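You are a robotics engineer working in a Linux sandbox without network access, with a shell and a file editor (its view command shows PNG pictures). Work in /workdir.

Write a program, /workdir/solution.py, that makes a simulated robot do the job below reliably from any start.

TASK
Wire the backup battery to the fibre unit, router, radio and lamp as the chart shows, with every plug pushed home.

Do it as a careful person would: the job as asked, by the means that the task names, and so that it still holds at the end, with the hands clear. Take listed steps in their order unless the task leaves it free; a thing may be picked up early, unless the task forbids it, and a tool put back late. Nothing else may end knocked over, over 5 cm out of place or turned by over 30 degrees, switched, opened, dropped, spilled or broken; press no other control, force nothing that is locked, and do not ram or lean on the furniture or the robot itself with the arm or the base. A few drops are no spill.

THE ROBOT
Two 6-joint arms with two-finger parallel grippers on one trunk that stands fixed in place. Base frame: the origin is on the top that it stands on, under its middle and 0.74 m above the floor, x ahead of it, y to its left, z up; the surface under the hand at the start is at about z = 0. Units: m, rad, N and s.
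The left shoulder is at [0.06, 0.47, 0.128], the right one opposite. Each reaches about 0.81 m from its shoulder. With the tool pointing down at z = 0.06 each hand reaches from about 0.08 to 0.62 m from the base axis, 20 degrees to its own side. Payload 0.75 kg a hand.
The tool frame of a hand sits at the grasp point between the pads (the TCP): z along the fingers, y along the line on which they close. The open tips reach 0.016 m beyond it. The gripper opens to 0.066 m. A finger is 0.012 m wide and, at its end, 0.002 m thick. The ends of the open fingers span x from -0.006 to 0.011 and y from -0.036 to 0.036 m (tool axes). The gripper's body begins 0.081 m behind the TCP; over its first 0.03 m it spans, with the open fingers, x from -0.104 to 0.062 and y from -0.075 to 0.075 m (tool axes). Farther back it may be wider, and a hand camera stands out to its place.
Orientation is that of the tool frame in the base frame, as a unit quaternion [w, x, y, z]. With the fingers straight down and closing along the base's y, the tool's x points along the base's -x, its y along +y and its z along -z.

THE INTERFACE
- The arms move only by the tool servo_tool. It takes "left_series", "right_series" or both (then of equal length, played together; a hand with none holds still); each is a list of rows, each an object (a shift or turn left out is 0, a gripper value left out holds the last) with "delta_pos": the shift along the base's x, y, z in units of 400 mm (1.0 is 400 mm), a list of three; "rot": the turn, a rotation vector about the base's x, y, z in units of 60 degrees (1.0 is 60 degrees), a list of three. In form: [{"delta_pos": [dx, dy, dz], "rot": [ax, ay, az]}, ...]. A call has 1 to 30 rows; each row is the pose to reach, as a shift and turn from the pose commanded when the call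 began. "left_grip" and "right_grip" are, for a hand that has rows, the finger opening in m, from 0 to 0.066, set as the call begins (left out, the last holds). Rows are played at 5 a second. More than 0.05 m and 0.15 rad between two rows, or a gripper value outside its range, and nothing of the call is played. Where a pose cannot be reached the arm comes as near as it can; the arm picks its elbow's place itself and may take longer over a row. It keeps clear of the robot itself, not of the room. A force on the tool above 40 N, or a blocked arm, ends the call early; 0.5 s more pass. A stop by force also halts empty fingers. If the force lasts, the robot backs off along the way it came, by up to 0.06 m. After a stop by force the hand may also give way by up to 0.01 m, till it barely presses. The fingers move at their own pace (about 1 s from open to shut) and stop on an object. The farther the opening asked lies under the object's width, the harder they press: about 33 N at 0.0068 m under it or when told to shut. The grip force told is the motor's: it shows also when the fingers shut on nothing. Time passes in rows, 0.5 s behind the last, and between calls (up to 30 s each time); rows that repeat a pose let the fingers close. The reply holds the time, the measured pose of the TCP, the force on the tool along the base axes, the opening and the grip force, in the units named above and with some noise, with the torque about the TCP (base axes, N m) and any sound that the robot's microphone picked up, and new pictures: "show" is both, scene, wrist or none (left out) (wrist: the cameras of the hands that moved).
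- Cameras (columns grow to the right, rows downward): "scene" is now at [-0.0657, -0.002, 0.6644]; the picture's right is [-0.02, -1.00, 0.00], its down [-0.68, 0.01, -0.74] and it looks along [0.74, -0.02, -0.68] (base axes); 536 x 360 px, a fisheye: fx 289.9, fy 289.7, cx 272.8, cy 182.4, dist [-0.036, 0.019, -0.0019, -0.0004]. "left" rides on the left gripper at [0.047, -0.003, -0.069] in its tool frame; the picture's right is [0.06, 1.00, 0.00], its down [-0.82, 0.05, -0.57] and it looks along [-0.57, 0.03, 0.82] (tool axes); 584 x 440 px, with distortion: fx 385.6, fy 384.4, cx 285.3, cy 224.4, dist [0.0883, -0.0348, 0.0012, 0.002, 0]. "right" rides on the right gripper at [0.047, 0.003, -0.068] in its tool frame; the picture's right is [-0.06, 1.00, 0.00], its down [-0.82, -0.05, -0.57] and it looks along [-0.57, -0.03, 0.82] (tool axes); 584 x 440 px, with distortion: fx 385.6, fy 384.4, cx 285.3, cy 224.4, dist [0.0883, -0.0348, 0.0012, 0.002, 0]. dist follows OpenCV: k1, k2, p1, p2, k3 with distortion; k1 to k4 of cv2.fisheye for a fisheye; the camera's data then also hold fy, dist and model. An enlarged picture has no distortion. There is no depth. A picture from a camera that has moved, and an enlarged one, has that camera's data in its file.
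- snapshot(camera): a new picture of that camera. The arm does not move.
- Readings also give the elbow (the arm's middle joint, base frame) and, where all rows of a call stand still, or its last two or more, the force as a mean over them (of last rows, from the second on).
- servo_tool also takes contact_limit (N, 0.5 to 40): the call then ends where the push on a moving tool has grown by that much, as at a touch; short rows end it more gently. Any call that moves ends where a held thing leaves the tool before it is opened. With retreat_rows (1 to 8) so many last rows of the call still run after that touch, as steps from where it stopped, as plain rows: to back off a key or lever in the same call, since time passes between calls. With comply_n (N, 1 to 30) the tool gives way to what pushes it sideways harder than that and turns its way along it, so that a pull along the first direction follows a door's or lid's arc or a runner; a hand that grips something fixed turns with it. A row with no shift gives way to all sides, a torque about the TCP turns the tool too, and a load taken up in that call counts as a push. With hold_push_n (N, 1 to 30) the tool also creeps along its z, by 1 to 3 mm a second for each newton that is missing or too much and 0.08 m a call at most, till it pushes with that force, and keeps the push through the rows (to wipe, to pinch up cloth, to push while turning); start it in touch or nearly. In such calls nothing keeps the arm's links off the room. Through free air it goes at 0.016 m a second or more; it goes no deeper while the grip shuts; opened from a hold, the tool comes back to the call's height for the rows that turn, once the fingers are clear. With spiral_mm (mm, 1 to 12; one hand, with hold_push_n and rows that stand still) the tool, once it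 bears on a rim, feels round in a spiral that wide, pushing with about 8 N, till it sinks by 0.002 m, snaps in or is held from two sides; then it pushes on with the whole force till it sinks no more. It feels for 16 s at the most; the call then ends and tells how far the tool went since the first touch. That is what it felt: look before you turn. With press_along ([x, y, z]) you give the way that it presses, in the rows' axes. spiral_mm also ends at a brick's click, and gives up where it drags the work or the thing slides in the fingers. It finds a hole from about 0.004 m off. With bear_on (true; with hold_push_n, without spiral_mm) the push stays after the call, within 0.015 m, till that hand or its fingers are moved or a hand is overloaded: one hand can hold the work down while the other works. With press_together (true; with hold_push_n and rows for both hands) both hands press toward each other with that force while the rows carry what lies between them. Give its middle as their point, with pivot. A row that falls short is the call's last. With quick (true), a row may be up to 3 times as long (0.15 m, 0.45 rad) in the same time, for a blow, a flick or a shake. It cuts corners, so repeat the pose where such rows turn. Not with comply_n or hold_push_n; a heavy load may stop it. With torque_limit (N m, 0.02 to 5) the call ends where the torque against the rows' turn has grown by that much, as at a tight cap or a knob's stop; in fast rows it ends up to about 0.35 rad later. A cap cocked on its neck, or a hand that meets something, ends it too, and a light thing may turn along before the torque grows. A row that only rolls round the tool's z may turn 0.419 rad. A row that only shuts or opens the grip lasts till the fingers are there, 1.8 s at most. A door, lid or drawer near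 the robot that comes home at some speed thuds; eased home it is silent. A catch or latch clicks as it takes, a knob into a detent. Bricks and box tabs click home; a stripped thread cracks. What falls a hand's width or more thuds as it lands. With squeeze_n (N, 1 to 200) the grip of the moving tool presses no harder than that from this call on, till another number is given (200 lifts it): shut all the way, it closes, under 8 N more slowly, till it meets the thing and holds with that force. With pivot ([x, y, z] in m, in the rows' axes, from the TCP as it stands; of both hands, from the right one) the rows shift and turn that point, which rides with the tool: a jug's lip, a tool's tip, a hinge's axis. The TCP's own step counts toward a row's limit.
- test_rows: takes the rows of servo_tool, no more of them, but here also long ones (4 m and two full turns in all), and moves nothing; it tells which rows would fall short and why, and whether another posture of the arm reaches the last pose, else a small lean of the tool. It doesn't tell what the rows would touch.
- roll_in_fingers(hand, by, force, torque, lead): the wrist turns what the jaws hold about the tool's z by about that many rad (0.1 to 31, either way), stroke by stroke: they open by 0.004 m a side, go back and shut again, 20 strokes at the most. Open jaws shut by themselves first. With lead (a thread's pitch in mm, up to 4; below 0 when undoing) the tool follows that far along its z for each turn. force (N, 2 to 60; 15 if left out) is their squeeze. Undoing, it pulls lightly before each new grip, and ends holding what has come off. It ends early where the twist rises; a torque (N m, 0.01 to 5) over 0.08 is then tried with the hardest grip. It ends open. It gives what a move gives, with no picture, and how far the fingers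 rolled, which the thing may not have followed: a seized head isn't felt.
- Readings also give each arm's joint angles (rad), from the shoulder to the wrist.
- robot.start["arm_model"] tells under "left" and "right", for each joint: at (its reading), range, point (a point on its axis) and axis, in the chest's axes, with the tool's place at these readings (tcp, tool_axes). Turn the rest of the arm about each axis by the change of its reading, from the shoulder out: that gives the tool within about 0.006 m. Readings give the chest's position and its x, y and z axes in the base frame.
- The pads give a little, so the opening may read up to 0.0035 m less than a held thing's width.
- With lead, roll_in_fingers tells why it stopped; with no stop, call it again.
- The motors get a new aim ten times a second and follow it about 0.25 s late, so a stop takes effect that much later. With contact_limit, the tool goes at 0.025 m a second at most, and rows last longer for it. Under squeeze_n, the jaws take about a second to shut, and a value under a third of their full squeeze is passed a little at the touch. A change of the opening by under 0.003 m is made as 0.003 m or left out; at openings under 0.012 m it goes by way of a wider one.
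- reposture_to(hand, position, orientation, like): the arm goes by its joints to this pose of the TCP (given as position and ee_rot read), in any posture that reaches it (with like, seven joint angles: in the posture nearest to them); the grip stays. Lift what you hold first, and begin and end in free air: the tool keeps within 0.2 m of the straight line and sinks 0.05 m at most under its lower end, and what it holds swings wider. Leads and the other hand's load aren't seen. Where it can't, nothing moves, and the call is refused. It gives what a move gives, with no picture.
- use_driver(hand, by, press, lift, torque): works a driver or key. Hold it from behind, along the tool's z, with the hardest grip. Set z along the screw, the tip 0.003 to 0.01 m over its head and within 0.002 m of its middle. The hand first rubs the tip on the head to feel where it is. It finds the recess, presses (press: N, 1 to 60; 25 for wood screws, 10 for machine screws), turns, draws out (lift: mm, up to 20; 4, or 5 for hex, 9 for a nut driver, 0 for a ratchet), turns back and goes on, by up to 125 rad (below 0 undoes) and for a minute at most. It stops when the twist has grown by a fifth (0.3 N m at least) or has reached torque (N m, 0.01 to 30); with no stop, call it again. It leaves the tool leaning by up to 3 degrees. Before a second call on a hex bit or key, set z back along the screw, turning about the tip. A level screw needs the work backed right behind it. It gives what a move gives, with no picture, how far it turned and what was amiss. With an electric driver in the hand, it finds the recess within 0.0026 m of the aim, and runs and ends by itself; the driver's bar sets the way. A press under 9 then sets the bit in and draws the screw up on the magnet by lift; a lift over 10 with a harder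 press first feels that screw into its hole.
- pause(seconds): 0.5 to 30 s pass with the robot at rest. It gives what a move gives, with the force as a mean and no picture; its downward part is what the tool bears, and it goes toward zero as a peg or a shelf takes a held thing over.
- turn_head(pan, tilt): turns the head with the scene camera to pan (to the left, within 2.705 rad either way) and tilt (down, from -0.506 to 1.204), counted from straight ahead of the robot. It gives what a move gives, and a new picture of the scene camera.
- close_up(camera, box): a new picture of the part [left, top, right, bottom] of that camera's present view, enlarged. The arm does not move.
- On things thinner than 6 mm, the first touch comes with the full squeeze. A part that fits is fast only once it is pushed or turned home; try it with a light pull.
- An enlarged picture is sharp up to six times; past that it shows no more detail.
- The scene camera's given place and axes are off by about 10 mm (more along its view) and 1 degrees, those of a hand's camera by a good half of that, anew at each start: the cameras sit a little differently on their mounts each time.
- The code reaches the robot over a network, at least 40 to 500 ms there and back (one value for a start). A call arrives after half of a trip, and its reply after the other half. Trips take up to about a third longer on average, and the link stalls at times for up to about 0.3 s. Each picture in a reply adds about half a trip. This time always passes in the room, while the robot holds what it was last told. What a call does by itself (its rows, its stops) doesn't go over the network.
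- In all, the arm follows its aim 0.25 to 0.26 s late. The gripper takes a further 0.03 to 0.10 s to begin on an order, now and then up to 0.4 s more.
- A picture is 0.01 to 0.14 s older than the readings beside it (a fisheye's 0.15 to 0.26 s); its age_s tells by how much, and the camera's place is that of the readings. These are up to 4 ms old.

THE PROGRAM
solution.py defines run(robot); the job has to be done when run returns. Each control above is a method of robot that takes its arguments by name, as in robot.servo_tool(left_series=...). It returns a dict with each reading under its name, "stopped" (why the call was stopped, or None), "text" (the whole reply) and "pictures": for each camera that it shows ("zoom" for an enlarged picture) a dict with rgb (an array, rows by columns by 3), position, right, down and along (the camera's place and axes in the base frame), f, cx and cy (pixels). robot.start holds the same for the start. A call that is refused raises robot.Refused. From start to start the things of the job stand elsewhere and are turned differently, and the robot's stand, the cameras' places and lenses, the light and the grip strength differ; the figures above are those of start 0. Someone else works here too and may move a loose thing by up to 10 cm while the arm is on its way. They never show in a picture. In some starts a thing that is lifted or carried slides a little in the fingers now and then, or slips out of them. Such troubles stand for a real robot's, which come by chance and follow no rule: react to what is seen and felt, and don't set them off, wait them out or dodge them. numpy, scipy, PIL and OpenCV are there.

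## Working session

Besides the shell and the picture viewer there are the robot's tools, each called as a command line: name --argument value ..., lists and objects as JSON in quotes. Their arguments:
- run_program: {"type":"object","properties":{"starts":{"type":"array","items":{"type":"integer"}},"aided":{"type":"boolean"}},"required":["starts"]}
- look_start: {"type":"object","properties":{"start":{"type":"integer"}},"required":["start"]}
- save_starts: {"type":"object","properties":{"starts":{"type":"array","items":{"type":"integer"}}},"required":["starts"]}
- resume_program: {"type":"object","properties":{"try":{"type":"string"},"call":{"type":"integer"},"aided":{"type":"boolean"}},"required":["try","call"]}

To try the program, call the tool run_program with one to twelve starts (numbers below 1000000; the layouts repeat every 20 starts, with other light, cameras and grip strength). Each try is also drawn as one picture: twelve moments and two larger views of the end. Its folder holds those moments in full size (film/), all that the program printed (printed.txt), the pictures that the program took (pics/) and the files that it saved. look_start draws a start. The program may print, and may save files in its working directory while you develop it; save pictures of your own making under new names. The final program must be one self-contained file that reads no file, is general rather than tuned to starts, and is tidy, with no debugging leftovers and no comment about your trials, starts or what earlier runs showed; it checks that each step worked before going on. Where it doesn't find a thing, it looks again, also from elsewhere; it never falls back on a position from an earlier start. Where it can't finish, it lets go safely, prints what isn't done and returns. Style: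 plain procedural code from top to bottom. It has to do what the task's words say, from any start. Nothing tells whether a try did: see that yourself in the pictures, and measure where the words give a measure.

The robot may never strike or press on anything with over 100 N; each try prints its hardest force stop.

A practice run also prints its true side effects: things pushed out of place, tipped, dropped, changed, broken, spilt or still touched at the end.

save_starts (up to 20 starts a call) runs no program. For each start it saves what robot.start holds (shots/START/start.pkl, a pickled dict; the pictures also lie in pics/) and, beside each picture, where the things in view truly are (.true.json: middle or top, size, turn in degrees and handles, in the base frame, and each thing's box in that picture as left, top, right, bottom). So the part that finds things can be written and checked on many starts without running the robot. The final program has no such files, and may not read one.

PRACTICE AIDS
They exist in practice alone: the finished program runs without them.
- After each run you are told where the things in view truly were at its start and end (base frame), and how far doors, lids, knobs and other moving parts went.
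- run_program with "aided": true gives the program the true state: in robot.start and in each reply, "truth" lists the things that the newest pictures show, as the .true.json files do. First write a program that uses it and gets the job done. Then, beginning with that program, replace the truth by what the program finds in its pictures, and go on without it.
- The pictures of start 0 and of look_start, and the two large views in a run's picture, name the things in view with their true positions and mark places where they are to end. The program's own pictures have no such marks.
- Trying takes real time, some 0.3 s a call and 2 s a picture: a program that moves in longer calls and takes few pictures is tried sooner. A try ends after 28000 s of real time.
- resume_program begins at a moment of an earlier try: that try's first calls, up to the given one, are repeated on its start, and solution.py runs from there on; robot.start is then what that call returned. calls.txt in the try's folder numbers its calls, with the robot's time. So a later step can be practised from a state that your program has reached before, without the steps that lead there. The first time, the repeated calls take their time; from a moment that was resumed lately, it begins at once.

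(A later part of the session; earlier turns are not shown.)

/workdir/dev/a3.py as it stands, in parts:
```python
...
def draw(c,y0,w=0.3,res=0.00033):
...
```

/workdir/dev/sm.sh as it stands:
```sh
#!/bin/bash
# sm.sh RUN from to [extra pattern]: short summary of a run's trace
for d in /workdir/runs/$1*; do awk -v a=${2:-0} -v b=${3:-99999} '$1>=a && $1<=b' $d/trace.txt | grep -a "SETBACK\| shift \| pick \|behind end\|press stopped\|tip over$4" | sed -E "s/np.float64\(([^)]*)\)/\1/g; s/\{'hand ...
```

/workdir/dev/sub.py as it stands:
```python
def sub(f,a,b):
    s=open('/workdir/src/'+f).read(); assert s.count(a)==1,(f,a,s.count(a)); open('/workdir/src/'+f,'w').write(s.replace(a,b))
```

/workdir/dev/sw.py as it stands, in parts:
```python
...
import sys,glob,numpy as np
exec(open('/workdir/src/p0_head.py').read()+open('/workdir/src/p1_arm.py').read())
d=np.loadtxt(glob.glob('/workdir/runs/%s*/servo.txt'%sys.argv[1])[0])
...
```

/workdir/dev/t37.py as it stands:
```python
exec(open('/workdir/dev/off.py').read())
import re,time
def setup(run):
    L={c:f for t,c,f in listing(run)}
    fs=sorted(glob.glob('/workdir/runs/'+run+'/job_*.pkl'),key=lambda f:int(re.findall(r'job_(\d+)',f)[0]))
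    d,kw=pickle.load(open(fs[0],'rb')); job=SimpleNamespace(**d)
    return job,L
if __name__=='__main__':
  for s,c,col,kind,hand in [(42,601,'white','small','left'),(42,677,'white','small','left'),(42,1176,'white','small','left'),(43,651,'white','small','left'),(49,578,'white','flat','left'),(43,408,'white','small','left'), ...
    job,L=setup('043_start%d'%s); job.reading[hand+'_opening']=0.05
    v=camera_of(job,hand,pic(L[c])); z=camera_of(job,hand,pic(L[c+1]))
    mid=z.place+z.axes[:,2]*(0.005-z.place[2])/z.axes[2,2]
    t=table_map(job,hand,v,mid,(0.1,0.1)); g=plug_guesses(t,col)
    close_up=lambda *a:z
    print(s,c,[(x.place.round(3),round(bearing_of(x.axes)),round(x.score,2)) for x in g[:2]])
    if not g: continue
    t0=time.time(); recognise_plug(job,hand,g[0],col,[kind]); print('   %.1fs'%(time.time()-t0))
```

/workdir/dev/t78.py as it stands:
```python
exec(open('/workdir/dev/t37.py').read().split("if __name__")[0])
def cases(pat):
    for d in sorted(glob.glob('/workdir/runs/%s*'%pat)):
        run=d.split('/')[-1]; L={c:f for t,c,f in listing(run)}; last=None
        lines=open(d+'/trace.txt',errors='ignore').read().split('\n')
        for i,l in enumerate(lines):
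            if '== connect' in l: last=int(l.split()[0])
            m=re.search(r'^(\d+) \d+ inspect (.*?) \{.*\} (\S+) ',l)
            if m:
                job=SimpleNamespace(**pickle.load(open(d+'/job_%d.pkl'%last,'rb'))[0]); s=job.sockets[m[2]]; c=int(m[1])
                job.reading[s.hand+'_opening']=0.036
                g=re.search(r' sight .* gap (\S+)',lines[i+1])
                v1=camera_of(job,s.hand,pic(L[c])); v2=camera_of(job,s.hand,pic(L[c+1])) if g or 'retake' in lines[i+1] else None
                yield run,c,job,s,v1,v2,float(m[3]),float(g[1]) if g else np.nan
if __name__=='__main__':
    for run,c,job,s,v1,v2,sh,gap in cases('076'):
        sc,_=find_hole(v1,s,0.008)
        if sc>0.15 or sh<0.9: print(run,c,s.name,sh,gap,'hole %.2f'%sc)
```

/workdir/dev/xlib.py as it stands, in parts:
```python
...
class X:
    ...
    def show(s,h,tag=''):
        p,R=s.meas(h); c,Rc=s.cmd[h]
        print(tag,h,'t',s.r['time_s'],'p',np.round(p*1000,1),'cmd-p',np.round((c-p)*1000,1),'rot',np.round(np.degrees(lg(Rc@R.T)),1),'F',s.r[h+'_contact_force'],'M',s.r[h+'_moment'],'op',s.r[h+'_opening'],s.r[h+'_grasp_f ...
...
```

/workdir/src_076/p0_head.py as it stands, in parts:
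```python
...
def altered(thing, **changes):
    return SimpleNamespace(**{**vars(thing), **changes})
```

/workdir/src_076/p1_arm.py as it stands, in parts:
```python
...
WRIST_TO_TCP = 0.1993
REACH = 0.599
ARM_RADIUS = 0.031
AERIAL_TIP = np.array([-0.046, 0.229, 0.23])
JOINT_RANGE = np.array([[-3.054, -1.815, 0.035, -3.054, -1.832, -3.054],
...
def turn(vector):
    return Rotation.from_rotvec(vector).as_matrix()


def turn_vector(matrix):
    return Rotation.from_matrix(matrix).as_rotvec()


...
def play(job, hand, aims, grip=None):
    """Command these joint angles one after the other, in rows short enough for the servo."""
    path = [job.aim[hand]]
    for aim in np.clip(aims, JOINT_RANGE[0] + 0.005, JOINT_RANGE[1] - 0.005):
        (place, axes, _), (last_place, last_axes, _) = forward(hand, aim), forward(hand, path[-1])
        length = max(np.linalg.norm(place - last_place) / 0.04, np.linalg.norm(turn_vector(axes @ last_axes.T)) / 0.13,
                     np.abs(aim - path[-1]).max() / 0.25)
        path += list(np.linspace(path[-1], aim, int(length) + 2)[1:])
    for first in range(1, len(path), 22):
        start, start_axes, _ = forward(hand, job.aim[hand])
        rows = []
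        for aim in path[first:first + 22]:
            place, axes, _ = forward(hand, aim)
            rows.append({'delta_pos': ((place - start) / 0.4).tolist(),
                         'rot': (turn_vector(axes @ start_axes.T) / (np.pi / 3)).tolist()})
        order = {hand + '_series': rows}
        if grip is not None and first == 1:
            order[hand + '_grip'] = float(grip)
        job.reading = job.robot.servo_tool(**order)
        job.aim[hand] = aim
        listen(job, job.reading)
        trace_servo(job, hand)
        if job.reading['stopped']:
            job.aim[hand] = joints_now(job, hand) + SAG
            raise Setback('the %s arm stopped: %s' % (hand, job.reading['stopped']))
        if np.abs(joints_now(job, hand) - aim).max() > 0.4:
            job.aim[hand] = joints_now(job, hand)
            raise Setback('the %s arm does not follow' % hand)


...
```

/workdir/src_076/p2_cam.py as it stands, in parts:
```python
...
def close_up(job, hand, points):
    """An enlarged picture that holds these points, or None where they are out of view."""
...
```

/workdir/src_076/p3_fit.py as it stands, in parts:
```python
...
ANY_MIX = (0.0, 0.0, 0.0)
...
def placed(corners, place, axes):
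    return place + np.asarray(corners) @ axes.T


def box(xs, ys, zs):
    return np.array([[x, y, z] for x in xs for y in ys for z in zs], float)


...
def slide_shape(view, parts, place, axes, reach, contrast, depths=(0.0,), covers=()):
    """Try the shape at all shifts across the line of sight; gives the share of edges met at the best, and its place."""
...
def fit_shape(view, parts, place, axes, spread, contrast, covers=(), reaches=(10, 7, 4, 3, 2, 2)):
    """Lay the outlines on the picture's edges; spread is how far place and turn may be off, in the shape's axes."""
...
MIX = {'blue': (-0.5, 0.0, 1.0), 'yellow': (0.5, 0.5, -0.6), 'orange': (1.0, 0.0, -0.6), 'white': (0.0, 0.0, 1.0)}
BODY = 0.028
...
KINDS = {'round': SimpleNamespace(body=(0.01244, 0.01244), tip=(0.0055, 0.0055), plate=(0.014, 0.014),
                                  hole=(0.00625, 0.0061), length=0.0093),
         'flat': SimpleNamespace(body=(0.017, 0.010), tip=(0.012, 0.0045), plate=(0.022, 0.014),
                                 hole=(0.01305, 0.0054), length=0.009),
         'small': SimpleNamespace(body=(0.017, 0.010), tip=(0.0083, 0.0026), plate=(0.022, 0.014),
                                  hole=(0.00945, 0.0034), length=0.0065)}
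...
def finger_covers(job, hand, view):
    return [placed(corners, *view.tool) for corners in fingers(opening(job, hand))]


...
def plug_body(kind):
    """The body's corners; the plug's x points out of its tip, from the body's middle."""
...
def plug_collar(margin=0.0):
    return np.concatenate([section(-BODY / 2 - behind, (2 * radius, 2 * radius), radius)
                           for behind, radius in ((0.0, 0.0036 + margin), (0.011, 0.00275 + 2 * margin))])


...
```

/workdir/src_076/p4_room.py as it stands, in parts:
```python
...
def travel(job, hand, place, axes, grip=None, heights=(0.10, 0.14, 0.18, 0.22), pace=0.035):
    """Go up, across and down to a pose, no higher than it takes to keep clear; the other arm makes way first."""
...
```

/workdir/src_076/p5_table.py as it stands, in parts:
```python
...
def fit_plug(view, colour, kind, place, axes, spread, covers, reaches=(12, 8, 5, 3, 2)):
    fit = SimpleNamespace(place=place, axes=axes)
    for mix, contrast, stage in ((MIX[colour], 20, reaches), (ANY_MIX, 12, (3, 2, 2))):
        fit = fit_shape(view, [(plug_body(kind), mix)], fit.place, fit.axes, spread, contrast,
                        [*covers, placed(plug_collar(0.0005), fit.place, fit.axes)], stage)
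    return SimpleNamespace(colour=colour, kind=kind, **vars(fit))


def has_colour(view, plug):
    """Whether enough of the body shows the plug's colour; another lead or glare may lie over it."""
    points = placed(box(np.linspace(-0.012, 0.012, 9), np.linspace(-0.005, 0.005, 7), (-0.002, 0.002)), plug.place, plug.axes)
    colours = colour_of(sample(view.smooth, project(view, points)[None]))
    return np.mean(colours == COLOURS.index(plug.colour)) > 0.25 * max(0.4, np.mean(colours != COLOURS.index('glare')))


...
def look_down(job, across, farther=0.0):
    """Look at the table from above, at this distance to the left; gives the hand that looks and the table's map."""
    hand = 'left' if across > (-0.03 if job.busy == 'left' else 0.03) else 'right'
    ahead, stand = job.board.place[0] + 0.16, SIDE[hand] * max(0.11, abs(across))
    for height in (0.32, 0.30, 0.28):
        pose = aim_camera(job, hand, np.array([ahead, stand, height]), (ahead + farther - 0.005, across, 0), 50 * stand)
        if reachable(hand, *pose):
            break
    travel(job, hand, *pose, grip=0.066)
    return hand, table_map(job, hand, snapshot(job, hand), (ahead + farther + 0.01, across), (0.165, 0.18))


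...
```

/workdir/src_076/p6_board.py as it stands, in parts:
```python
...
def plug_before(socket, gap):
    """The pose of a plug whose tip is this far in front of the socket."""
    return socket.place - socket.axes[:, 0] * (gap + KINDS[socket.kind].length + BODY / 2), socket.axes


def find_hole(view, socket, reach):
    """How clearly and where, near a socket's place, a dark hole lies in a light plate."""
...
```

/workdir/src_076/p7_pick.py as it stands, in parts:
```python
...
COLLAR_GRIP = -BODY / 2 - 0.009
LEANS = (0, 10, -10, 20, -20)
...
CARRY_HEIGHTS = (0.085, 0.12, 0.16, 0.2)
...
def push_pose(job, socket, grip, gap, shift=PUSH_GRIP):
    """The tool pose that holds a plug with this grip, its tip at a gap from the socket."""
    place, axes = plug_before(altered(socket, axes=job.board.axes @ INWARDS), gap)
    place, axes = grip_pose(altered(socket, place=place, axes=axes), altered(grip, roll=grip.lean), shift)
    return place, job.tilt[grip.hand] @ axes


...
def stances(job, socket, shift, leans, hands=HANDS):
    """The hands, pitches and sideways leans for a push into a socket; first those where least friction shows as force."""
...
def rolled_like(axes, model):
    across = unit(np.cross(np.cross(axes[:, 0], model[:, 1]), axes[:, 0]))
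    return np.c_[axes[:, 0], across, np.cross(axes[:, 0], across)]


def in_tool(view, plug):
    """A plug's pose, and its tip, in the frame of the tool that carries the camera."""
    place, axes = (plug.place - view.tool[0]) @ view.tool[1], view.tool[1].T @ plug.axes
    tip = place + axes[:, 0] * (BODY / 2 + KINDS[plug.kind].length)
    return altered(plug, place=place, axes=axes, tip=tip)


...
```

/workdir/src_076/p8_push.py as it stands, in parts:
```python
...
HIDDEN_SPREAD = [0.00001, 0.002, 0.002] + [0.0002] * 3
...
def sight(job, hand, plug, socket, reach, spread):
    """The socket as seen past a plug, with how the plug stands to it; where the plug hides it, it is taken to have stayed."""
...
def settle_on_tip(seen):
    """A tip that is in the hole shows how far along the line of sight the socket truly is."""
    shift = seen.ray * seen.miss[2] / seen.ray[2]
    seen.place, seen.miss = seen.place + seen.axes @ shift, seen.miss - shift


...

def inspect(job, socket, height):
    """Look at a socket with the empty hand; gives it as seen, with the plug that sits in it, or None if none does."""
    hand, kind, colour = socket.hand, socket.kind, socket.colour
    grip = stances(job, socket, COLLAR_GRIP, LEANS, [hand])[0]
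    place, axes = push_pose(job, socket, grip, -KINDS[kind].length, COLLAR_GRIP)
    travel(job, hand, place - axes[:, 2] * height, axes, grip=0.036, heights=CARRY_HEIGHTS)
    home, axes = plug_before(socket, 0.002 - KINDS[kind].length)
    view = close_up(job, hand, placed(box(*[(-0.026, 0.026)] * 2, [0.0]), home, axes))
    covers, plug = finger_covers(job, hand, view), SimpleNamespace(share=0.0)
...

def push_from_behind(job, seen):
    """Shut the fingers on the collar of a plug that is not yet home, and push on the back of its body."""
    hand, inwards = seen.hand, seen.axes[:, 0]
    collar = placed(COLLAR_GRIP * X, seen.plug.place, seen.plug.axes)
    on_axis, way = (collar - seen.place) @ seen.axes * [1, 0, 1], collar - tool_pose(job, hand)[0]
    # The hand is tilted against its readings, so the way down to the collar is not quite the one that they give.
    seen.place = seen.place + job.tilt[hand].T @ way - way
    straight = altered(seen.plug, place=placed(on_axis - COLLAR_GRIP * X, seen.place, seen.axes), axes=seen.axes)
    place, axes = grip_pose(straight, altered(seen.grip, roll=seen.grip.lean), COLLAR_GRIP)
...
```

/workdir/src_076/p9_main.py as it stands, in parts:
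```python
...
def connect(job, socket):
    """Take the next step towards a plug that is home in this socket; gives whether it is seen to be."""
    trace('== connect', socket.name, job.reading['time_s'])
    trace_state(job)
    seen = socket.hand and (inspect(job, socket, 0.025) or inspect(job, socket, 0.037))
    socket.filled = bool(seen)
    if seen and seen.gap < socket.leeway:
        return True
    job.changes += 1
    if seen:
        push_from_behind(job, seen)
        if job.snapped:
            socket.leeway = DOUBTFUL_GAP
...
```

```bash
cd /workdir && cat runs/076_start14/printed.txt; awk '$1>=436 && $1<=444' runs/076_start14/calls.txt; awk '$1>=436 && $1<=444' runs/076_start14/trace.txt | cut -c1-120; bash dev/sm.sh 076_start14 200 445 "\|== connect\|HEARD\| inspect "
```

```text
Setback: no loose blue plug is in sight
All eight plugs are home.
436 695.1 s reposture_to
437 696.7 s servo_tool
438 696.8 s close_up
439 696.9 s close_up
440 702.2 s servo_tool
441 704.2 s servo_tool
442 705.0 s reposture_to
443 709.6 s servo_tool
444 709.6 s snapshot
439 695 == connect fibre unit 695.1
441 697 inspect fibre unit {'hand': 'right', 'facing': 180, 'pitch': 18, 'roll': 0, 'lean': 0, 'cost': np.float64(29.225
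442 697  sight 0.6803 miss [12.11 0.067 -2.148] gap 0.1463 [0.001 0.9618 0.079] at [317.3 -312.3 47.94] [1.76 2.292 -5.3
206 == connect router 317.5
208 inspect router r f180 p18 r0 0.968 [14.56 0.330 -2.67] [0.012 2.832 0.499]
211 inspect router r f180 p18 r0 0.982 [15.22 -0.076 -2.597] [0.017 2.726 0.706]
264 SETBACK no loose blue plug is in sight
298 shift [0.379 -0.287 0.004] -98.83 to [0.396 -0.466 0.006] 170 r f0 p-10 r0
301 pick yellow round r f0 p-10 r0 [0.382 -0.304 0.008] -100.2 0.000 [0 0] [0 0] 
316 == connect 9 V 532.8
323 pick yellow round r f180 p18 r0 [0.416 -0.116 0.012] 96.22 -0.005 [0 0] [0 0] 
357 HEARD servo_tool snap
366 == connect 9 V 594.2
368 inspect 9 V r f180 p18 r0 0.995 [12.52 -0.833 -1.433] [-0.002 0.46 -0.610]
369 == connect fibre unit 595.8
374 shift [0.407 -0.429 0.006] -125.1 to [0.426 -0.311 0.006] 145 r f0 p0 r0
378 pick yellow round r f0 p0 r0 [0.404 -0.447 0.008] -126.7 0.000 [1 0] [1 0] 
391 == connect fibre unit 636.5
399 pick yellow round r f180 p18 r0 [0.432 -0.310 0.011] 131.9 -0.005 [0 0] [0 0] 
430 HEARD servo_tool snap
439 == connect fibre unit 695.1
441 inspect fibre unit r f180 p18 r0 0.935 [12.11 -0.424 -1.491] [0.001 0.961 0.080]
```

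```bash
cd /workdir && python3 - <<'E'
d='runs/076_start14/'
calls={int(l.split()[0]):l.split() for l in open(d+'calls.txt') if l.split()[0].isdigit()}
prev=0
for l in open(d+'trace.txt',errors='ignore'):
    w=l.split(); c,t=int(w[0]),float(w[1])
    if c in calls and abs(float(calls[c][1])-t)>0.8 and prev<6: print(l[:150].strip(),calls[c]); prev+=1
E
awk '$1>=150 && $1<=215' runs/076_start14/calls.txt | tr '\n' ';' | cut -c1-1500; grep -v "^[0-9]* [0-9.]* s [a-z_]*$" runs/076_start14/calls.txt | head
```

```text
44 90 recognise blue round 1.592 0.9973 lead 1.592 [0.5643 -0.2632 0.000] bearing -88.58 tilt [-3.714 -1.177] 0.006 0 ['44', '90.9', 's', 'close_up']
69 139 recognise blue round 1.491 0.9893 lead 1.491 [0.4853 -0.019 0.010] bearing 98.92 tilt [4.249 -1.716] 0.006 0 ['69', '140.5', 's', 'close_up']
136 218 recognise blue round 1.567 0.9916 lead 1.567 [0.4031 -0.3688 0.007] bearing -125 tilt [-1.126 5.691] 0.006 0 ['136', '219.2', 's', 'close_up']
160 269 recognise blue round 1.65 0.9988 lead 1.65 [0.4777 -0.1604 0.004] bearing 140.6 tilt [4.763 -0.065] 0.006 0 ['160', '269.9', 's', 'close_up']
295 494 look right -0.266 [[0.3797 -0.288 1.561]] ['295', '498.5', 's', 'snapshot']
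296 494 recognise yellow round 1.595 0.9964 lead 1.595 [0.3793 -0.2877 0.004] bearing -98.83 tilt [-3.415 1.239] 0.006 0 ['296', '502.8', 's', 'servo_tool']
150 246.1 s servo_tool;151 249.5 s servo_tool;152 250.8 s servo_tool;153 252.8 s servo_tool;154 254.6 s servo_tool;155 255.3 s reposture_to;156 260.4 s servo_tool;157 265.4 s servo_tool;158 268.8 s servo_tool;159 268.8 s snapshot;160 269.9 s close_up;161 274.8 s servo_tool;162 274.8 s snapshot;163 275.0 s close_up;164 276.8 s servo_tool;165 276.9 s close_up;166 279.3 s servo_tool;167 280.5 s servo_tool;168 282.2 s servo_tool;169 284.2 s servo_tool;170 286.4 s servo_tool;171 286.4 s close_up;172 289.5 s servo_tool;173 289.6 s close_up;174 289.7 s close_up;175 291.2 s servo_tool;176 291.3 s close_up;177 293.4 s servo_tool;178 293.4 s close_up;179 293.6 s close_up;180 295.5 s servo_tool;181 295.6 s close_up;182 297.4 s servo_tool;183 297.4 s close_up;184 299.5 s servo_tool;185 299.6 s close_up;186 301.6 s servo_tool;187 301.7 s close_up;188 303.7 s servo_tool;189 303.8 s close_up;190 303.9 s close_up;191 305.5 s servo_tool;192 305.6 s close_up;193 305.7 s close_up;194 307.4 s servo_tool;195 307.4 s close_up;196 307.6 s close_up;197 309.2 s servo_tool;198 309.2 s close_up;199 309.4 s close_up;200 311.0 s servo_tool;201 311.1 s close_up;202 311.3 s close_up;203 313.0 s servo_tool;204 314.9 s servo_tool;205 316.7 s servo_tool;206 317.5 s reposture_to;207 319.2 s servo_tool;208 319.2 s close_up;209 319.5 s close_up;210 321.2 s servo_tool;211 321.3 s close_up;212 321.4 s close_up;213 325.5 s servo_tool;214 325.6 s snapshot;215 328.9 s servo_tool;
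```

```bash
cd /workdir && awk '$1>=260 && $1<=300' runs/076_start14/calls.txt | tr '\n' ';'; echo; awk '$1>=260 && $1<=300' runs/076_start14/trace.txt | cut -c1-250; awk '$1>=280 && $1<=297' runs/076_start14/servo.txt | awk '{print $1,$2,$3,"|",$4,$5,$6,$7,$8,$9,"|",$10,$11,$12,$13,$14,$15,"|",$16,$17,$18}'
```

```text
260 435.9 s snapshot;261 439.8 s servo_tool;262 439.8 s snapshot;263 443.2 s servo_tool;264 443.2 s snapshot;265 445.1 s reposture_to;266 445.9 s reposture_to;267 446.8 s reposture_to;268 451.8 s servo_tool;269 452.5 s reposture_to;270 457.5 s servo_tool;271 457.6 s snapshot;272 460.1 s servo_tool;273 460.1 s snapshot;274 462.6 s servo_tool;275 462.7 s snapshot;276 467.8 s servo_tool;277 468.8 s servo_tool;278 469.6 s reposture_to;279 474.6 s servo_tool;280 476.0 s servo_tool;281 476.0 s snapshot;282 478.3 s servo_tool;283 478.4 s snapshot;284 480.8 s servo_tool;285 480.9 s snapshot;286 483.4 s servo_tool;287 483.4 s snapshot;288 488.5 s servo_tool;289 489.5 s servo_tool;290 490.3 s reposture_to;291 494.5 s servo_tool;292 494.6 s snapshot;293 495.6 s close_up;294 498.4 s servo_tool;295 498.5 s snapshot;296 502.8 s servo_tool;297 502.8 s snapshot;298 503.1 s close_up;299 505.1 s servo_tool;300 505.1 s close_up;
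260 436 look left 0.5815 []
262 440 look left 0.3565 []
264 443 look left 0.5065 []
264 443 SETBACK no loose blue plug is in sight
295 494 look right -0.266 [[0.3797 -0.288 1.561]]
296 494 recognise yellow round 1.595 0.9964 lead 1.595 [0.3793 -0.2877 0.004] bearing -98.83 tilt [-3.415 1.239] 0.006 0
298 498 shift [0.3793 -0.2877 0.004] -98.83 to [0.3967 -0.4666 0.006] 170 {'hand': 'right', 'facing': 0, 'pitch': -10, 'roll': 0}
280.00000 -1.00000 0.00000 | 0.02577 -0.03163 1.59696 0.00400 1.54527 -1.36649 | 0.02674 -0.00578 1.59307 -0.00159 1.54504 -1.36800 | 9.30000 0.60000 2.10000
282.00000 1.00000 0.00000 | 0.84743 0.35832 1.13291 -0.38492 1.19132 -2.00428 | 0.84844 0.36481 1.14528 -0.38183 1.20430 -1.99800 | -6.80000 8.00000 -2.80000
283.00000 1.00000 0.00000 | 0.86630 0.38935 1.09142 -0.39417 1.17263 -2.05646 | 0.86664 0.39658 1.10152 -0.39071 1.18216 -2.05800 | -7.00000 9.10000 -3.30000
285.00000 1.00000 0.00000 | 0.77414 0.20525 1.34161 -0.52412 1.25478 -2.12166 | 0.77506 0.23558 1.33921 -0.51688 1.25641 -2.12200 | 8.60000 -7.20000 0.70000
287.00000 1.00000 0.00000 | 0.46298 -0.06987 1.69909 -0.48222 1.09501 -2.24174 | 0.46684 -0.04618 1.70220 -0.48338 1.09389 -2.23600 | 5.00000 -1.10000 -0.20000
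289.00000 1.00000 0.00000 | 0.03067 -0.16796 1.80866 -0.35624 0.96443 -2.54569 | 0.03267 -0.14364 1.80673 -0.36001 0.96996 -2.53900 | 7.70000 -0.30000 2.30000
291.00000 1.00000 0.00000 | 0.02577 -0.00163 1.58296 0.00400 1.54527 -1.36649 | 0.02931 0.00590 1.59171 -0.00038 1.54528 -1.37400 | -7.80000 -0.80000 -4.70000
292.00000 1.00000 0.00000 | 0.02577 -0.00163 1.58296 0.00400 1.54527 -1.36649 | 0.02841 0.00649 1.59100 0.00023 1.54583 -1.37200 | -5.30000 0.20000 -3.70000
294.00000 -1.00000 0.00000 | 0.65459 0.09357 1.52480 -0.51772 1.17233 -2.14954 | 0.65230 0.09933 1.53886 -0.51025 1.17935 -2.14900 | -7.50000 -5.50000 -3.60000
297.00000 -1.00000 0.00000 | 0.16623 -0.15940 1.80337 -0.40486 0.99767 -2.44036 | 0.17067 -0.13168 1.80491 -0.40713 0.99444 -2.43500 | 10.90000 2.10000 3.10000
```

```bash
cd /workdir && python3 - <<'E'
exec(open('/workdir/dev/sub.py').read())
sub('p1_arm.py',"order[hand + '_grip'] = float(grip)","order[hand + '_grip'] = float(min(grip, WIDE_OPEN))")
sub('p1_arm.py',"REACH = 0.599\n","REACH = 0.599\nWIDE_OPEN = 0.066\n")
E
sed -i 's/grip=0\.066/grip=WIDE_OPEN/' src/*.py; grep -n "0\.066" src/*.py
sed -i "s/c=int(m\[1\])$/c=int(m[1]); c-=3*(run=='076_start14' and c>270)/" dev/t78.py; sed -i 's/if sc>0.15 or/if sc>0.33 or/' dev/t78.py; python3 dev/t78.py
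```

```text
src/p1_arm.py:8:WIDE_OPEN = 0.066
076_start13 197 router 0.3825 nan hole 0.84
076_start13 199 router 0.443 nan hole 0.78
076_start13 225 router 0.4218 nan hole 0.86
076_start13 227 router 0.4232 nan hole 0.87
076_start14 745 router 0.8629 -1.806 hole 0.04
076_start16 122 12 V 0.871 -1.494 hole 0.08
076_start16 197 router 0.8513 -1.546 hole 0.08
076_start16 719 router 0.8413 -1.992 hole 0.05
076_start16 735 radio 0.7831 9.208 hole 0.22
076_start16 738 radio 0.6378 9.227 hole 0.21
076_start16 835 radio 0.7622 9.155 hole 0.21
076_start16 838 radio 0.5209 -4.994 hole 0.22
076_start16 1006 radio 0.7864 9.209 hole 0.22
076_start16 1009 radio 0.7883 8.786 hole 0.22
076_start16 1108 radio 0.7837 9.167 hole 0.20
076_start16 1121 radio 0.4605 nan hole 0.86
076_start16 1123 radio 0.5249 -3.468 hole 0.87
076_start16 1151 radio 0.5179 -5.057 hole 0.86
076_start16 1154 radio 0.5111 -3.553 hole 0.87
076_start17 195 router 0.85 -2.027 hole 0.05
```

```bash
cd /workdir && cat > dev/t79.py <<'E'
exec(open('/workdir/dev/t78.py').read().split("if __name__==")[0])
C=[x for x in cases('076') if x[6]<0.95 and find_hole(x[4],x[3],0.008)[0]<0.55]
for run,c,job,s,view,v2,sh,gap in C:
    kind,colour,hand=s.kind,s.colour,s.hand
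    home, axes = plug_before(s, 0.002 - KINDS[kind].length); covers=finger_covers(job, hand, view); out=[]
    for cocked in (0 * Y, -0.15 * Y, 0.15 * Z, -0.15 * Z, 0.15 * Y):
        _, place = slide_shape(view, [(plug_body(kind), MIX[colour])], home, axes @ turn(cocked), 0.011, 40, np.linspace(-0.008, 0.008, 5), covers)
        out.append(fit_plug(view, colour, kind, place, axes @ turn(cocked), [0.004] * 3 + [0.03, 0.07, 0.07], covers).share)
    o2=[]
    for d in np.linspace(-0.012, 0.012, 7):
        _, place = slide_shape(view, [(plug_body(kind), MIX[colour])], home, axes, 0.011, 40, [d], covers)
        o2.append(fit_plug(view, colour, kind, place, axes, [0.004] * 3 + [0.03, 0.07, 0.07], covers).share)
    print(run,c,s.name,sh,gap,np.array(out).round(2),np.array(o2).round(2))
E
python3 dev/t79.py
```

```text
076_start10 976 lamp 0.9487 -1.563 [0.95 0.95 0.95 0.95 0.95] [0.95 0.95 0.95 0.95 0.95 0.95 0.95]
076_start10 1072 lamp 0.9493 -1.638 [0.95 0.95 0.95 0.95 0.95] [0.95 0.95 0.95 0.95 0.95 0.95 0.95]
076_start11 550 radio 0.9423 -0.3907 [0.94 0.77 0.66 0.54 0.94] [0.63 0.63 0.76 0.94 0.94 0.94 0.82]
076_start11 708 lamp 0.9473 0.2503 [0.95 0.95 0.49 0.94 0.94] [0.74 0.92 0.79 0.95 0.94 0.94 0.94]
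076_start14 438 fibre unit 0.9352 0.1463 [0.93 0.94 0.93 0.38 0.93] [0.51 0.93 0.93 0.94 0.93 0.93 0.93]
076_start14 733 lamp 0.9476 0.2945 [0.94 0.95 0.94 0.95 0.94] [0.94 0.94 0.94 0.95 0.95 0.95 0.94]
076_start14 745 router 0.8629 -1.806 [0.86 0.86 0.97 0.86 0.97] [0.97 0.97 0.68 0.86 0.86 0.86 0.97]
076_start14 767 lamp 0.9491 0.2566 [0.95 0.95 0.94 0.95 0.95] [0.95 0.95 0.95 0.95 0.94 0.95 0.95]
076_start16 122 12 V 0.871 -1.494 [0.96 0.87 0.96 0.87 0.96] [0.96 0.96 0.87 0.87 0.96 0.96 0.95]
076_start16 197 router 0.8513 -1.546 [0.85 0.85 0.84 0.64 0.85] [0.62 0.85 0.85 0.85 0.85 0.84 0.85]
076_start16 716 12 V 0.9407 -0.048 [0.94 0.94 0.79 0.94 0.94] [0.94 0.84 0.94 0.94 0.94 0.94 0.94]
076_start16 719 router 0.8413 -1.992 [0.83 0.84 0.33 0.84 0.84] [0.83 0.84 0.84 0.84 0.83 0.97 0.83]
076_start16 735 radio 0.7831 9.208 [0.33 0.49 0.78 0.24 0.53] [0.4  0.32 0.33 0.39 0.51 0.51 0.51]
076_start16 738 radio 0.6378 9.227 [0.53 0.44 0.7  0.29 0.51] [0.37 0.26 0.37 0.52 0.47 0.53 0.39]
076_start16 835 radio 0.7622 9.155 [0.33 0.5  0.76 0.27 0.53] [0.26 0.39 0.33 0.35 0.51 0.51 0.5 ]
076_start16 838 radio 0.5209 -4.994 [0.51 0.51 0.52 0.31 0.49] [0.4  0.37 0.41 0.3  0.5  0.51 0.52]
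076_start16 1006 radio 0.7864 9.209 [0.28 0.5  0.79 0.25 0.47] [0.38 0.38 0.28 0.32 0.39 0.52 0.51]
076_start16 1009 radio 0.7883 8.786 [0.52 0.47 0.79 0.25 0.51] [0.44 0.39 0.39 0.43 0.5  0.52 0.51]
076_start16 1089 12 V 0.9423 -0.014 [0.94 0.94 0.94 0.34 0.94] [0.94 0.83 0.94 0.94 0.94 0.94 0.94]
076_start16 1108 radio 0.7837 9.167 [0.5  0.5  0.78 0.24 0.52] [0.4  0.41 0.34 0.38 0.43 0.5  0.49]
076_start17 195 router 0.85 -2.027 [0.85 0.85 0.84 0.86 0.97] [0.64 0.64 0.85 0.97 0.85 0.97 0.97]
076_start17 345 fibre unit 0.9486 0.094 [0.95 0.95 0.95 0.98 0.95] [0.95 0.95 0.95 0.95 0.95 0.95 0.95]
076_start17 670 lamp 0.9496 0.3332 [0.95 0.95 0.95 0.95 0.97] [0.95 0.97 0.85 0.97 0.95 0.95 0.95]
076_start18 682 router 0.9357 0.4782 [0.94 0.81 0.94 0.8  0.94] [0.94 0.94 0.94 0.94 0.94 0.94 0.94]
076_start19 221 router 0.9305 0.3243 [0.78 0.79 0.94 0.58 0.78] [0.93 0.68 0.78 0.78 0.93 0.93 0.79]
076_start19 717 router 0.9349 0.2592 [0.93 0.74 0.73 0.79 0.93] [0.94 0.75 0.74 0.93 0.94 0.94 0.94]
```

```bash
cd /workdir && cat > dev/t79.py <<'E'
exec(open('/workdir/dev/t78.py').read().split("if __name__==")[0])
C=[x for x in cases('076') if x[6]<0.945 and find_hole(x[4],x[3],0.008)[0]<0.55]
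ims=[]
for run,c,job,s,view,v2,sh,gap in C:
    kind,colour,hand=s.kind,s.colour,s.hand
    home, axes = plug_before(s, 0.002 - KINDS[kind].length); covers=finger_covers(job, hand, view); out=[]
    sp=[0.004] * 3 + [0.03, 0.07, 0.07]
    for cocked in (0 * Y, -0.15 * Y, 0.15 * Z, -0.15 * Z, 0.15 * Y):
        _, place = slide_shape(view, [(plug_body(kind), MIX[colour])], home, axes @ turn(cocked), 0.011, 40, np.linspace(-0.008, 0.008, 5), covers)
        f=fit_plug(view, colour, kind, place, axes @ turn(cocked), sp, covers)
        g=fit_plug(view, colour, kind, place, axes @ turn(cocked), sp, covers,(5,4,3,2))
        parts=[(plug_body(kind), MIX[colour]),(plug_collar(), MIX[colour])]
        _, place = slide_shape(view, parts, home, axes @ turn(cocked), 0.011, 40, np.linspace(-0.008, 0.008, 5), covers)
        h=fit_shape(view,parts,place,axes@turn(cocked),sp,20,covers,(12,8,5))
        h=fit_plug(view, colour, kind, h.place, h.axes, sp, covers,(3,2))
        out.append((f.share,g.share,h.share))
        if not cocked.any() and f.share<0.9 and colour=='blue': ims.append(draw(view.rgb.copy(),view,[(plug_body(kind),ANY_MIX)],f.place,f.axes))
    print(run[-2:],c,s.name,sh,*np.array(out).T.round(2))
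show(ims[:6],3)
E
python3 dev/t79.py
```

```text
11 550 radio 0.9423 [0.94 0.77 0.66 0.54 0.94] [0.94 0.77 0.59 0.48 0.94] [0.94 0.77 0.66 0.56 0.94]
14 438 fibre unit 0.9352 [0.93 0.94 0.93 0.38 0.93] [0.94 0.93 0.94 0.37 0.93] [0.93 0.93 0.37 0.49 0.93]
14 745 router 0.8629 [0.86 0.86 0.97 0.86 0.97] [0.97 0.86 0.54 0.53 0.97] [0.86 0.85 0.86 0.86 0.97]
16 122 12 V 0.871 [0.96 0.87 0.96 0.87 0.96] [0.96 0.88 0.42 0.87 0.96] [0.96 0.87 0.96 0.96 0.87]
16 197 router 0.8513 [0.85 0.85 0.84 0.64 0.85] [0.97 0.85 0.7  0.58 0.97] [0.85 0.84 0.85 0.41 0.86]
16 716 12 V 0.9407 [0.94 0.94 0.79 0.94 0.94] [0.94 0.94 0.94 0.75 0.94] [0.94 0.94 0.4  0.82 0.94]
16 719 router 0.8413 [0.83 0.84 0.33 0.84 0.84] [0.97 0.97 0.33 0.54 0.97] [0.83 0.83 0.84 0.47 0.97]
16 735 radio 0.7831 [0.33 0.49 0.78 0.24 0.53] [0.24 0.49 0.54 0.22 0.52] [0.51 0.51 0.5  0.4  0.51]
16 738 radio 0.6378 [0.53 0.44 0.7  0.29 0.51] [0.49 0.47 0.33 0.31 0.51] [0.45 0.4  0.53 0.37 0.51]
16 835 radio 0.7622 [0.33 0.5  0.76 0.27 0.53] [0.22 0.48 0.62 0.25 0.49] [0.49 0.41 0.49 0.39 0.49]
16 838 radio 0.5209 [0.51 0.51 0.52 0.31 0.49] [0.5  0.48 0.34 0.29 0.53] [0.49 0.47 0.49 0.3  0.5 ]
16 1006 radio 0.7864 [0.28 0.5  0.79 0.25 0.47] [0.23 0.39 0.7  0.25 0.48] [0.51 0.5  0.5  0.42 0.49]
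16 1009 radio 0.7883 [0.52 0.47 0.79 0.25 0.51] [0.51 0.46 0.5  0.24 0.53] [0.5  0.45 0.52 0.41 0.52]
16 1089 12 V 0.9423 [0.94 0.94 0.94 0.34 0.94] [0.94 0.94 0.39 0.35 0.94] [0.94 0.84 0.94 0.95 0.94]
16 1108 radio 0.7837 [0.5  0.5  0.78 0.24 0.52] [0.53 0.46 0.56 0.22 0.54] [0.53 0.54 0.51 0.47 0.52]
17 195 router 0.85 [0.85 0.85 0.84 0.86 0.97] [0.97 0.97 0.57 0.8  0.97] [0.84 0.85 0.85 0.8  0.97]
18 682 router 0.9357 [0.94 0.81 0.94 0.8  0.94] [0.93 0.81 0.93 0.49 0.94] [0.94 0.81 0.51 0.79 0.93]
19 221 router 0.9305 [0.78 0.79 0.94 0.58 0.78] [0.8  0.93 0.94 0.46 0.93] [0.94 0.79 0.22 0.78 0.93]
19 717 router 0.9349 [0.93 0.74 0.73 0.79 0.93] [0.94 0.94 0.93 0.45 0.94] [0.94 0.94 0.09 0.74 0.94]
```

View /workdir/view/m.png

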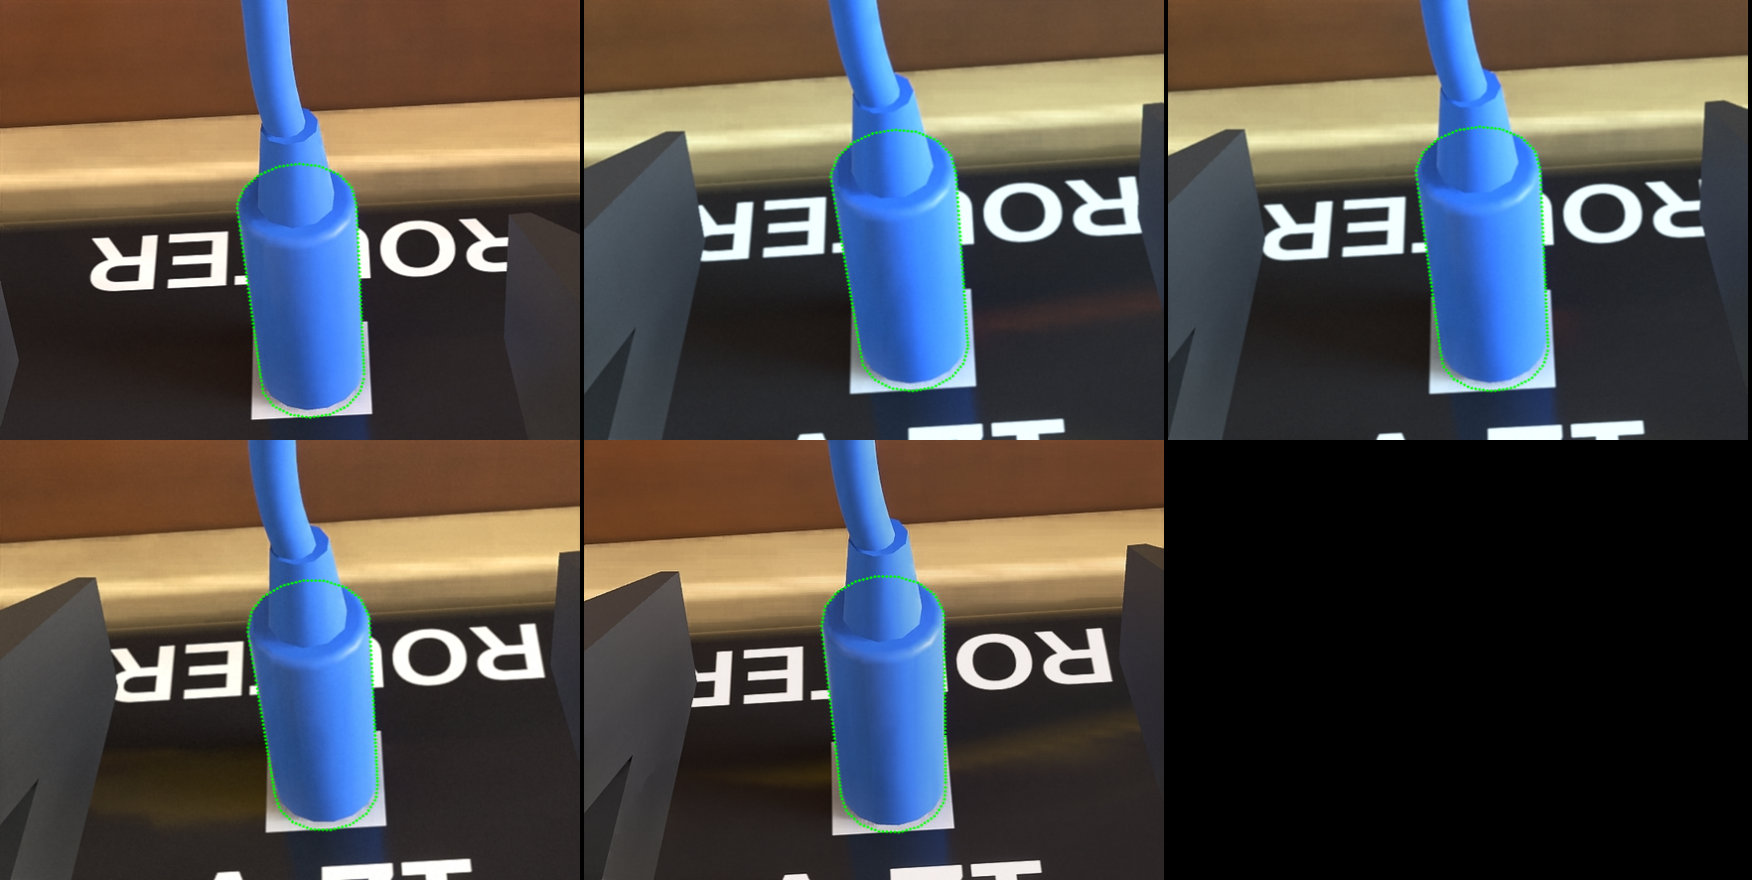

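```bash
cd /workdir && python3 - <<'E'
s=open('src/p8_push.py').read()
a=s.index('def inspect(job, socket, height):'); b=s.index('def push_from_behind')
new='''def plug_at(job, view, socket):
    """The best fit of a plug that sits in a socket, straight or cocked."""
    kind, colour = socket.kind, socket.colour
    home, axes = plug_before(socket, 0.002 - KINDS[kind].length)
    covers, fits = finger_covers(job, socket.hand, view), []
    for cocked in (0 * Y, -0.15 * Y, 0.15 * Z, -0.15 * Z, 0.15 * Y, 0.3 * Z, -0.3 * Z):
        _, place = slide_shape(view, [(plug_body(kind), MIX[colour])], home, axes @ turn(cocked), 0.011, 40,
                               np.linspace(-0.012, 0.012, 7), covers)
        fits += [fit_plug(view, colour, kind, place, axes @ turn(cocked), [0.004] * 3 + [0.03, 0.07, 0.07], covers, reaches)
                 for reaches in ((5, 4, 3, 2), (12, 8, 5, 3, 2))]
        plug = max(fits, key=lambda fit: fit.share)
        if plug.share > 0.92:
            break
    plug.axes = rolled_like(plug.axes, axes)
    return plug


def socket_behind(job, held, socket):
    """The socket as seen past a plug, given in the tool's frame; or None if the plug's tip is not in it."""
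    seen = sight(job, socket.hand, held, socket, 0.007, HIDDEN_SPREAD)
    if seen.share and abs(seen.miss[2]) > 0.002:
        # The readings' error changes with the arm's posture, so the socket's distance is taken from the plug.
        settle_on_tip(seen)
        seen = sight(job, socket.hand, held, seen, 0.003, HIDDEN_SPREAD)
    if not seen.share:
        seen.place = seen.place + seen.axes @ (seen.miss - X * KINDS[held.kind].length)
    elif abs(seen.miss[1]) < 0.002 and abs(seen.miss[2]) < 0.004:
        settle_on_tip(seen)
    else:
        return None
    return seen


def inspect(job, socket):
    """Look at a socket with the empty hand; gives it as seen, with the plug that sits in it, or None if none does."""
    hand, length = socket.hand, KINDS[socket.kind].length
    grip = stances(job, socket, COLLAR_GRIP, LEANS, [hand])[0]
    place, axes = push_pose(job, socket, grip, -length, COLLAR_GRIP)
    for height, least in ((0.025, 0.85), (0.037, 0.85), (0.03, 0.55)):
        travel(job, hand, place - axes[:, 2] * height, axes, grip=0.036, heights=CARRY_HEIGHTS)
        view = close_up(job, hand, placed(box(*[(-0.026, 0.026)] * 2, [0.0]), *plug_before(socket, 0.002 - length)))
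        if find_hole(view, socket, 0.008)[0] > 0.55:
            break
        plug = plug_at(job, view, socket)
        tip = (placed([BODY / 2 + length, 0, 0], plug.place, plug.axes) - socket.place) @ socket.axes
        trace('inspect', socket.name, vars(grip), plug.share, tip * 1000, np.degrees(turn_vector(socket.axes.T @ plug.axes)))
        if plug.share > least and np.abs(tip[1:]).max() < 0.012 and has_colour(view, plug):
            seen = socket_behind(job, in_tool(view, plug), socket)
            if seen:
                return altered(seen, plug=plug, grip=grip)
    return None


'''
open('src/p8_push.py','w').write(s[:a]+new+s[b:])
exec(open('/workdir/dev/sub.py').read())
sub('p9_main.py',"seen = socket.hand and (inspect(job, socket, 0.025) or inspect(job, socket, 0.037))","seen = socket.hand and inspect(job, socket)")
E
cat > dev/t80.py <<'E'
exec(open('/workdir/dev/t78.py').read().split("if __name__==")[0])
def trace(*a): pass
n=0
for run,c,job,s,view,v2,sh,gap in cases('076'):
    if find_hole(view,s,0.008)[0]>0.55 or v2 is None: continue
    t0=time.time(); p=plug_at(job,view,s); close_up=lambda *a:v2
    seen=socket_behind(job,in_tool(view,p),s); n+=1
    g=seen.gap*1000 if seen else np.nan
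    if not abs(g-gap)<0.15 or p.share<0.92: print(run[-2:],c,s.name,sh,gap,'->','%.2f gap %.2f'%(p.share,g),seen and '%.2f'%seen.share,'%.1fs'%(time.time()-t0))
print(n)
E
python3 dev/t80.py
```

```text
10 685 lamp 0.9634 -1.658 -> 0.96 gap -0.59 0.84 0.2s
10 688 lamp 0.9614 -1.707 -> 0.96 gap -0.52 0.83 0.2s
10 781 lamp 0.9669 -1.398 -> 0.97 gap -0.28 0.87 0.1s
10 784 lamp 0.9517 -1.585 -> 0.95 gap -0.43 0.82 0.2s
10 877 lamp 0.9523 -1.621 -> 0.95 gap -0.51 0.82 0.2s
10 880 lamp 0.9507 -1.516 -> 0.95 gap -0.45 0.81 0.2s
10 967 radio 0.96 -0.5979 -> 0.96 gap -0.38 0.86 0.2s
10 973 lamp 0.9547 -1.519 -> 0.95 gap -0.46 0.85 0.2s
10 976 lamp 0.9487 -1.563 -> 0.95 gap -0.46 0.82 0.2s
10 1069 lamp 0.9649 -1.681 -> 0.97 gap -0.53 0.85 0.2s
10 1072 lamp 0.9493 -1.638 -> 0.95 gap -0.48 0.83 0.2s
11 273 9 V 0.972 -0.1053 -> 0.97 gap 0.16 0.70 0.2s
11 434 USB A 0.9665 3.925 -> 0.97 gap 3.76 0.91 0.2s
11 454 USB A 0.9652 2.719 -> 0.97 gap 2.54 0.91 0.2s
11 472 USB A 0.968 0.2936 -> 0.97 gap 0.13 0.90 0.2s
11 550 radio 0.9423 -0.3907 -> 0.94 gap -0.21 0.94 0.1s
11 633 USB B 0.9772 -0.3218 -> 0.98 gap -0.17 0.95 0.2s
11 708 lamp 0.9473 0.2503 -> 0.95 gap 0.41 0.93 0.1s
11 721 9 V 0.9717 0.2503 -> 0.98 gap 0.60 0.74 0.2s
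11 731 USB A 0.9649 0.72 -> 0.96 gap 0.52 0.92 0.2s
11 737 USB B 0.9733 -0.1999 -> 0.97 gap -0.05 0.97 0.2s
13 122 12 V 0.9695 0.1591 -> 0.97 gap 0.49 0.79 0.2s
13 278 router 0.9686 4.552 -> 0.97 gap 4.80 0.87 0.2s
13 298 router 0.9605 4.55 -> 0.96 gap 4.78 0.84 0.2s
13 317 router 0.9538 0.8064 -> 0.96 gap 1.07 0.84 0.2s
13 572 USB A 0.9585 3.194 -> 0.96 gap 3.38 0.90 0.2s
13 590 USB A 0.9736 0.04 -> 0.97 gap 0.21 0.87 0.2s
13 826 router 0.9621 1.254 -> 0.96 gap 1.51 0.86 0.2s
13 839 USB A 0.97 0.1298 -> 0.97 gap 0.29 0.85 0.2s
14 132 12 V 0.9784 -0.1913 -> 0.98 gap 0.09 0.93 0.2s
14 208 router 0.9687 0.2154 -> 0.97 gap 0.86 0.88 0.2s
14 211 router 0.982 0.049 -> 0.98 gap 0.70 0.88 0.2s
14 365 9 V 0.9953 -0.069 -> 1.00 gap 0.25 0.82 0.2s
14 438 fibre unit 0.9352 0.1463 -> 0.94 gap 0.47 0.96 0.2s
14 739 12 V 0.9845 -0.2188 -> 0.98 gap 0.05 0.93 0.2s
14 742 router 0.9678 0.152 -> 0.97 gap 0.72 0.91 0.2s
14 745 router 0.8629 -1.806 -> 0.97 gap 0.74 0.91 0.2s
14 748 9 V 0.9949 -0.097 -> 0.99 gap 0.22 0.87 0.2s
14 751 fibre unit 0.9581 0.058 -> 0.96 gap 0.39 0.95 0.2s
15 269 9 V 0.9905 0.054 -> 0.99 gap 0.33 0.72 0.2s
15 429 USB A 0.9611 0.1875 -> 0.96 gap -0.02 0.76 0.2s
15 504 radio 0.9682 -0.2874 -> 0.97 gap -0.11 0.79 0.2s
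15 587 USB B 0.9762 -0.1574 -> 0.98 gap 0.01 0.65 0.2s
15 662 lamp 0.958 0.292 -> 0.96 gap 0.50 0.72 0.1s
15 685 USB A 0.9605 0.4463 -> 0.96 gap 0.25 0.74 0.2s
15 688 radio 0.9635 -0.1714 -> 0.96 gap 0.01 0.79 0.2s
15 691 USB B 0.9781 -0.032 -> 0.98 gap 0.13 0.64 0.2s
15 694 lamp 0.9671 0.2706 -> 0.97 gap 0.47 0.67 0.2s
16 122 12 V 0.871 -1.494 -> 0.96 gap 0.33 0.96 0.2s
16 197 router 0.8513 -1.546 -> 0.97 gap 0.40 0.92 0.2s
16 336 fibre unit 0.9726 0.429 -> 0.97 gap 0.17 0.95 0.2s
16 719 router 0.8413 -1.992 -> 0.97 gap 0.42 0.90 0.2s
16 725 fibre unit 0.9678 0.3604 -> 0.97 gap 0.15 0.93 0.2s
16 735 radio 0.7831 9.208 -> 0.98 gap 6.82 0.94 0.9s
16 738 radio 0.6378 9.227 -> 0.98 gap 6.31 0.93 0.9s
16 825 fibre unit 0.961 0.3991 -> 0.96 gap 0.17 0.94 0.2s
16 835 radio 0.7622 9.155 -> 0.98 gap 6.86 0.93 0.9s
16 838 radio 0.5209 -4.994 -> 0.98 gap 6.61 0.93 0.9s
16 927 fibre unit 0.9637 0.3665 -> 0.96 gap 0.13 0.94 0.2s
16 1006 radio 0.7864 9.209 -> 0.98 gap 6.90 0.95 0.9s
16 1009 radio 0.7883 8.786 -> 0.98 gap 6.63 0.94 0.9s
16 1098 fibre unit 0.9775 0.368 -> 0.98 gap 0.16 0.93 0.2s
16 1108 radio 0.7837 9.167 -> 0.98 gap 6.85 0.94 0.7s
17 195 router 0.85 -2.027 -> 0.97 gap 0.37 0.97 0.1s
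19 481 USB A 0.9653 0.018 -> 0.97 gap -0.16 0.66 0.2s
19 707 lamp 0.9563 0.1703 -> 0.96 gap 0.33 0.92 0.2s
19 758 lamp 0.9521 0.098 -> 0.95 gap 0.26 0.92 0.2s
19 790 lamp 0.9503 0.069 -> 0.96 gap 0.26 0.93 0.1s
236
```

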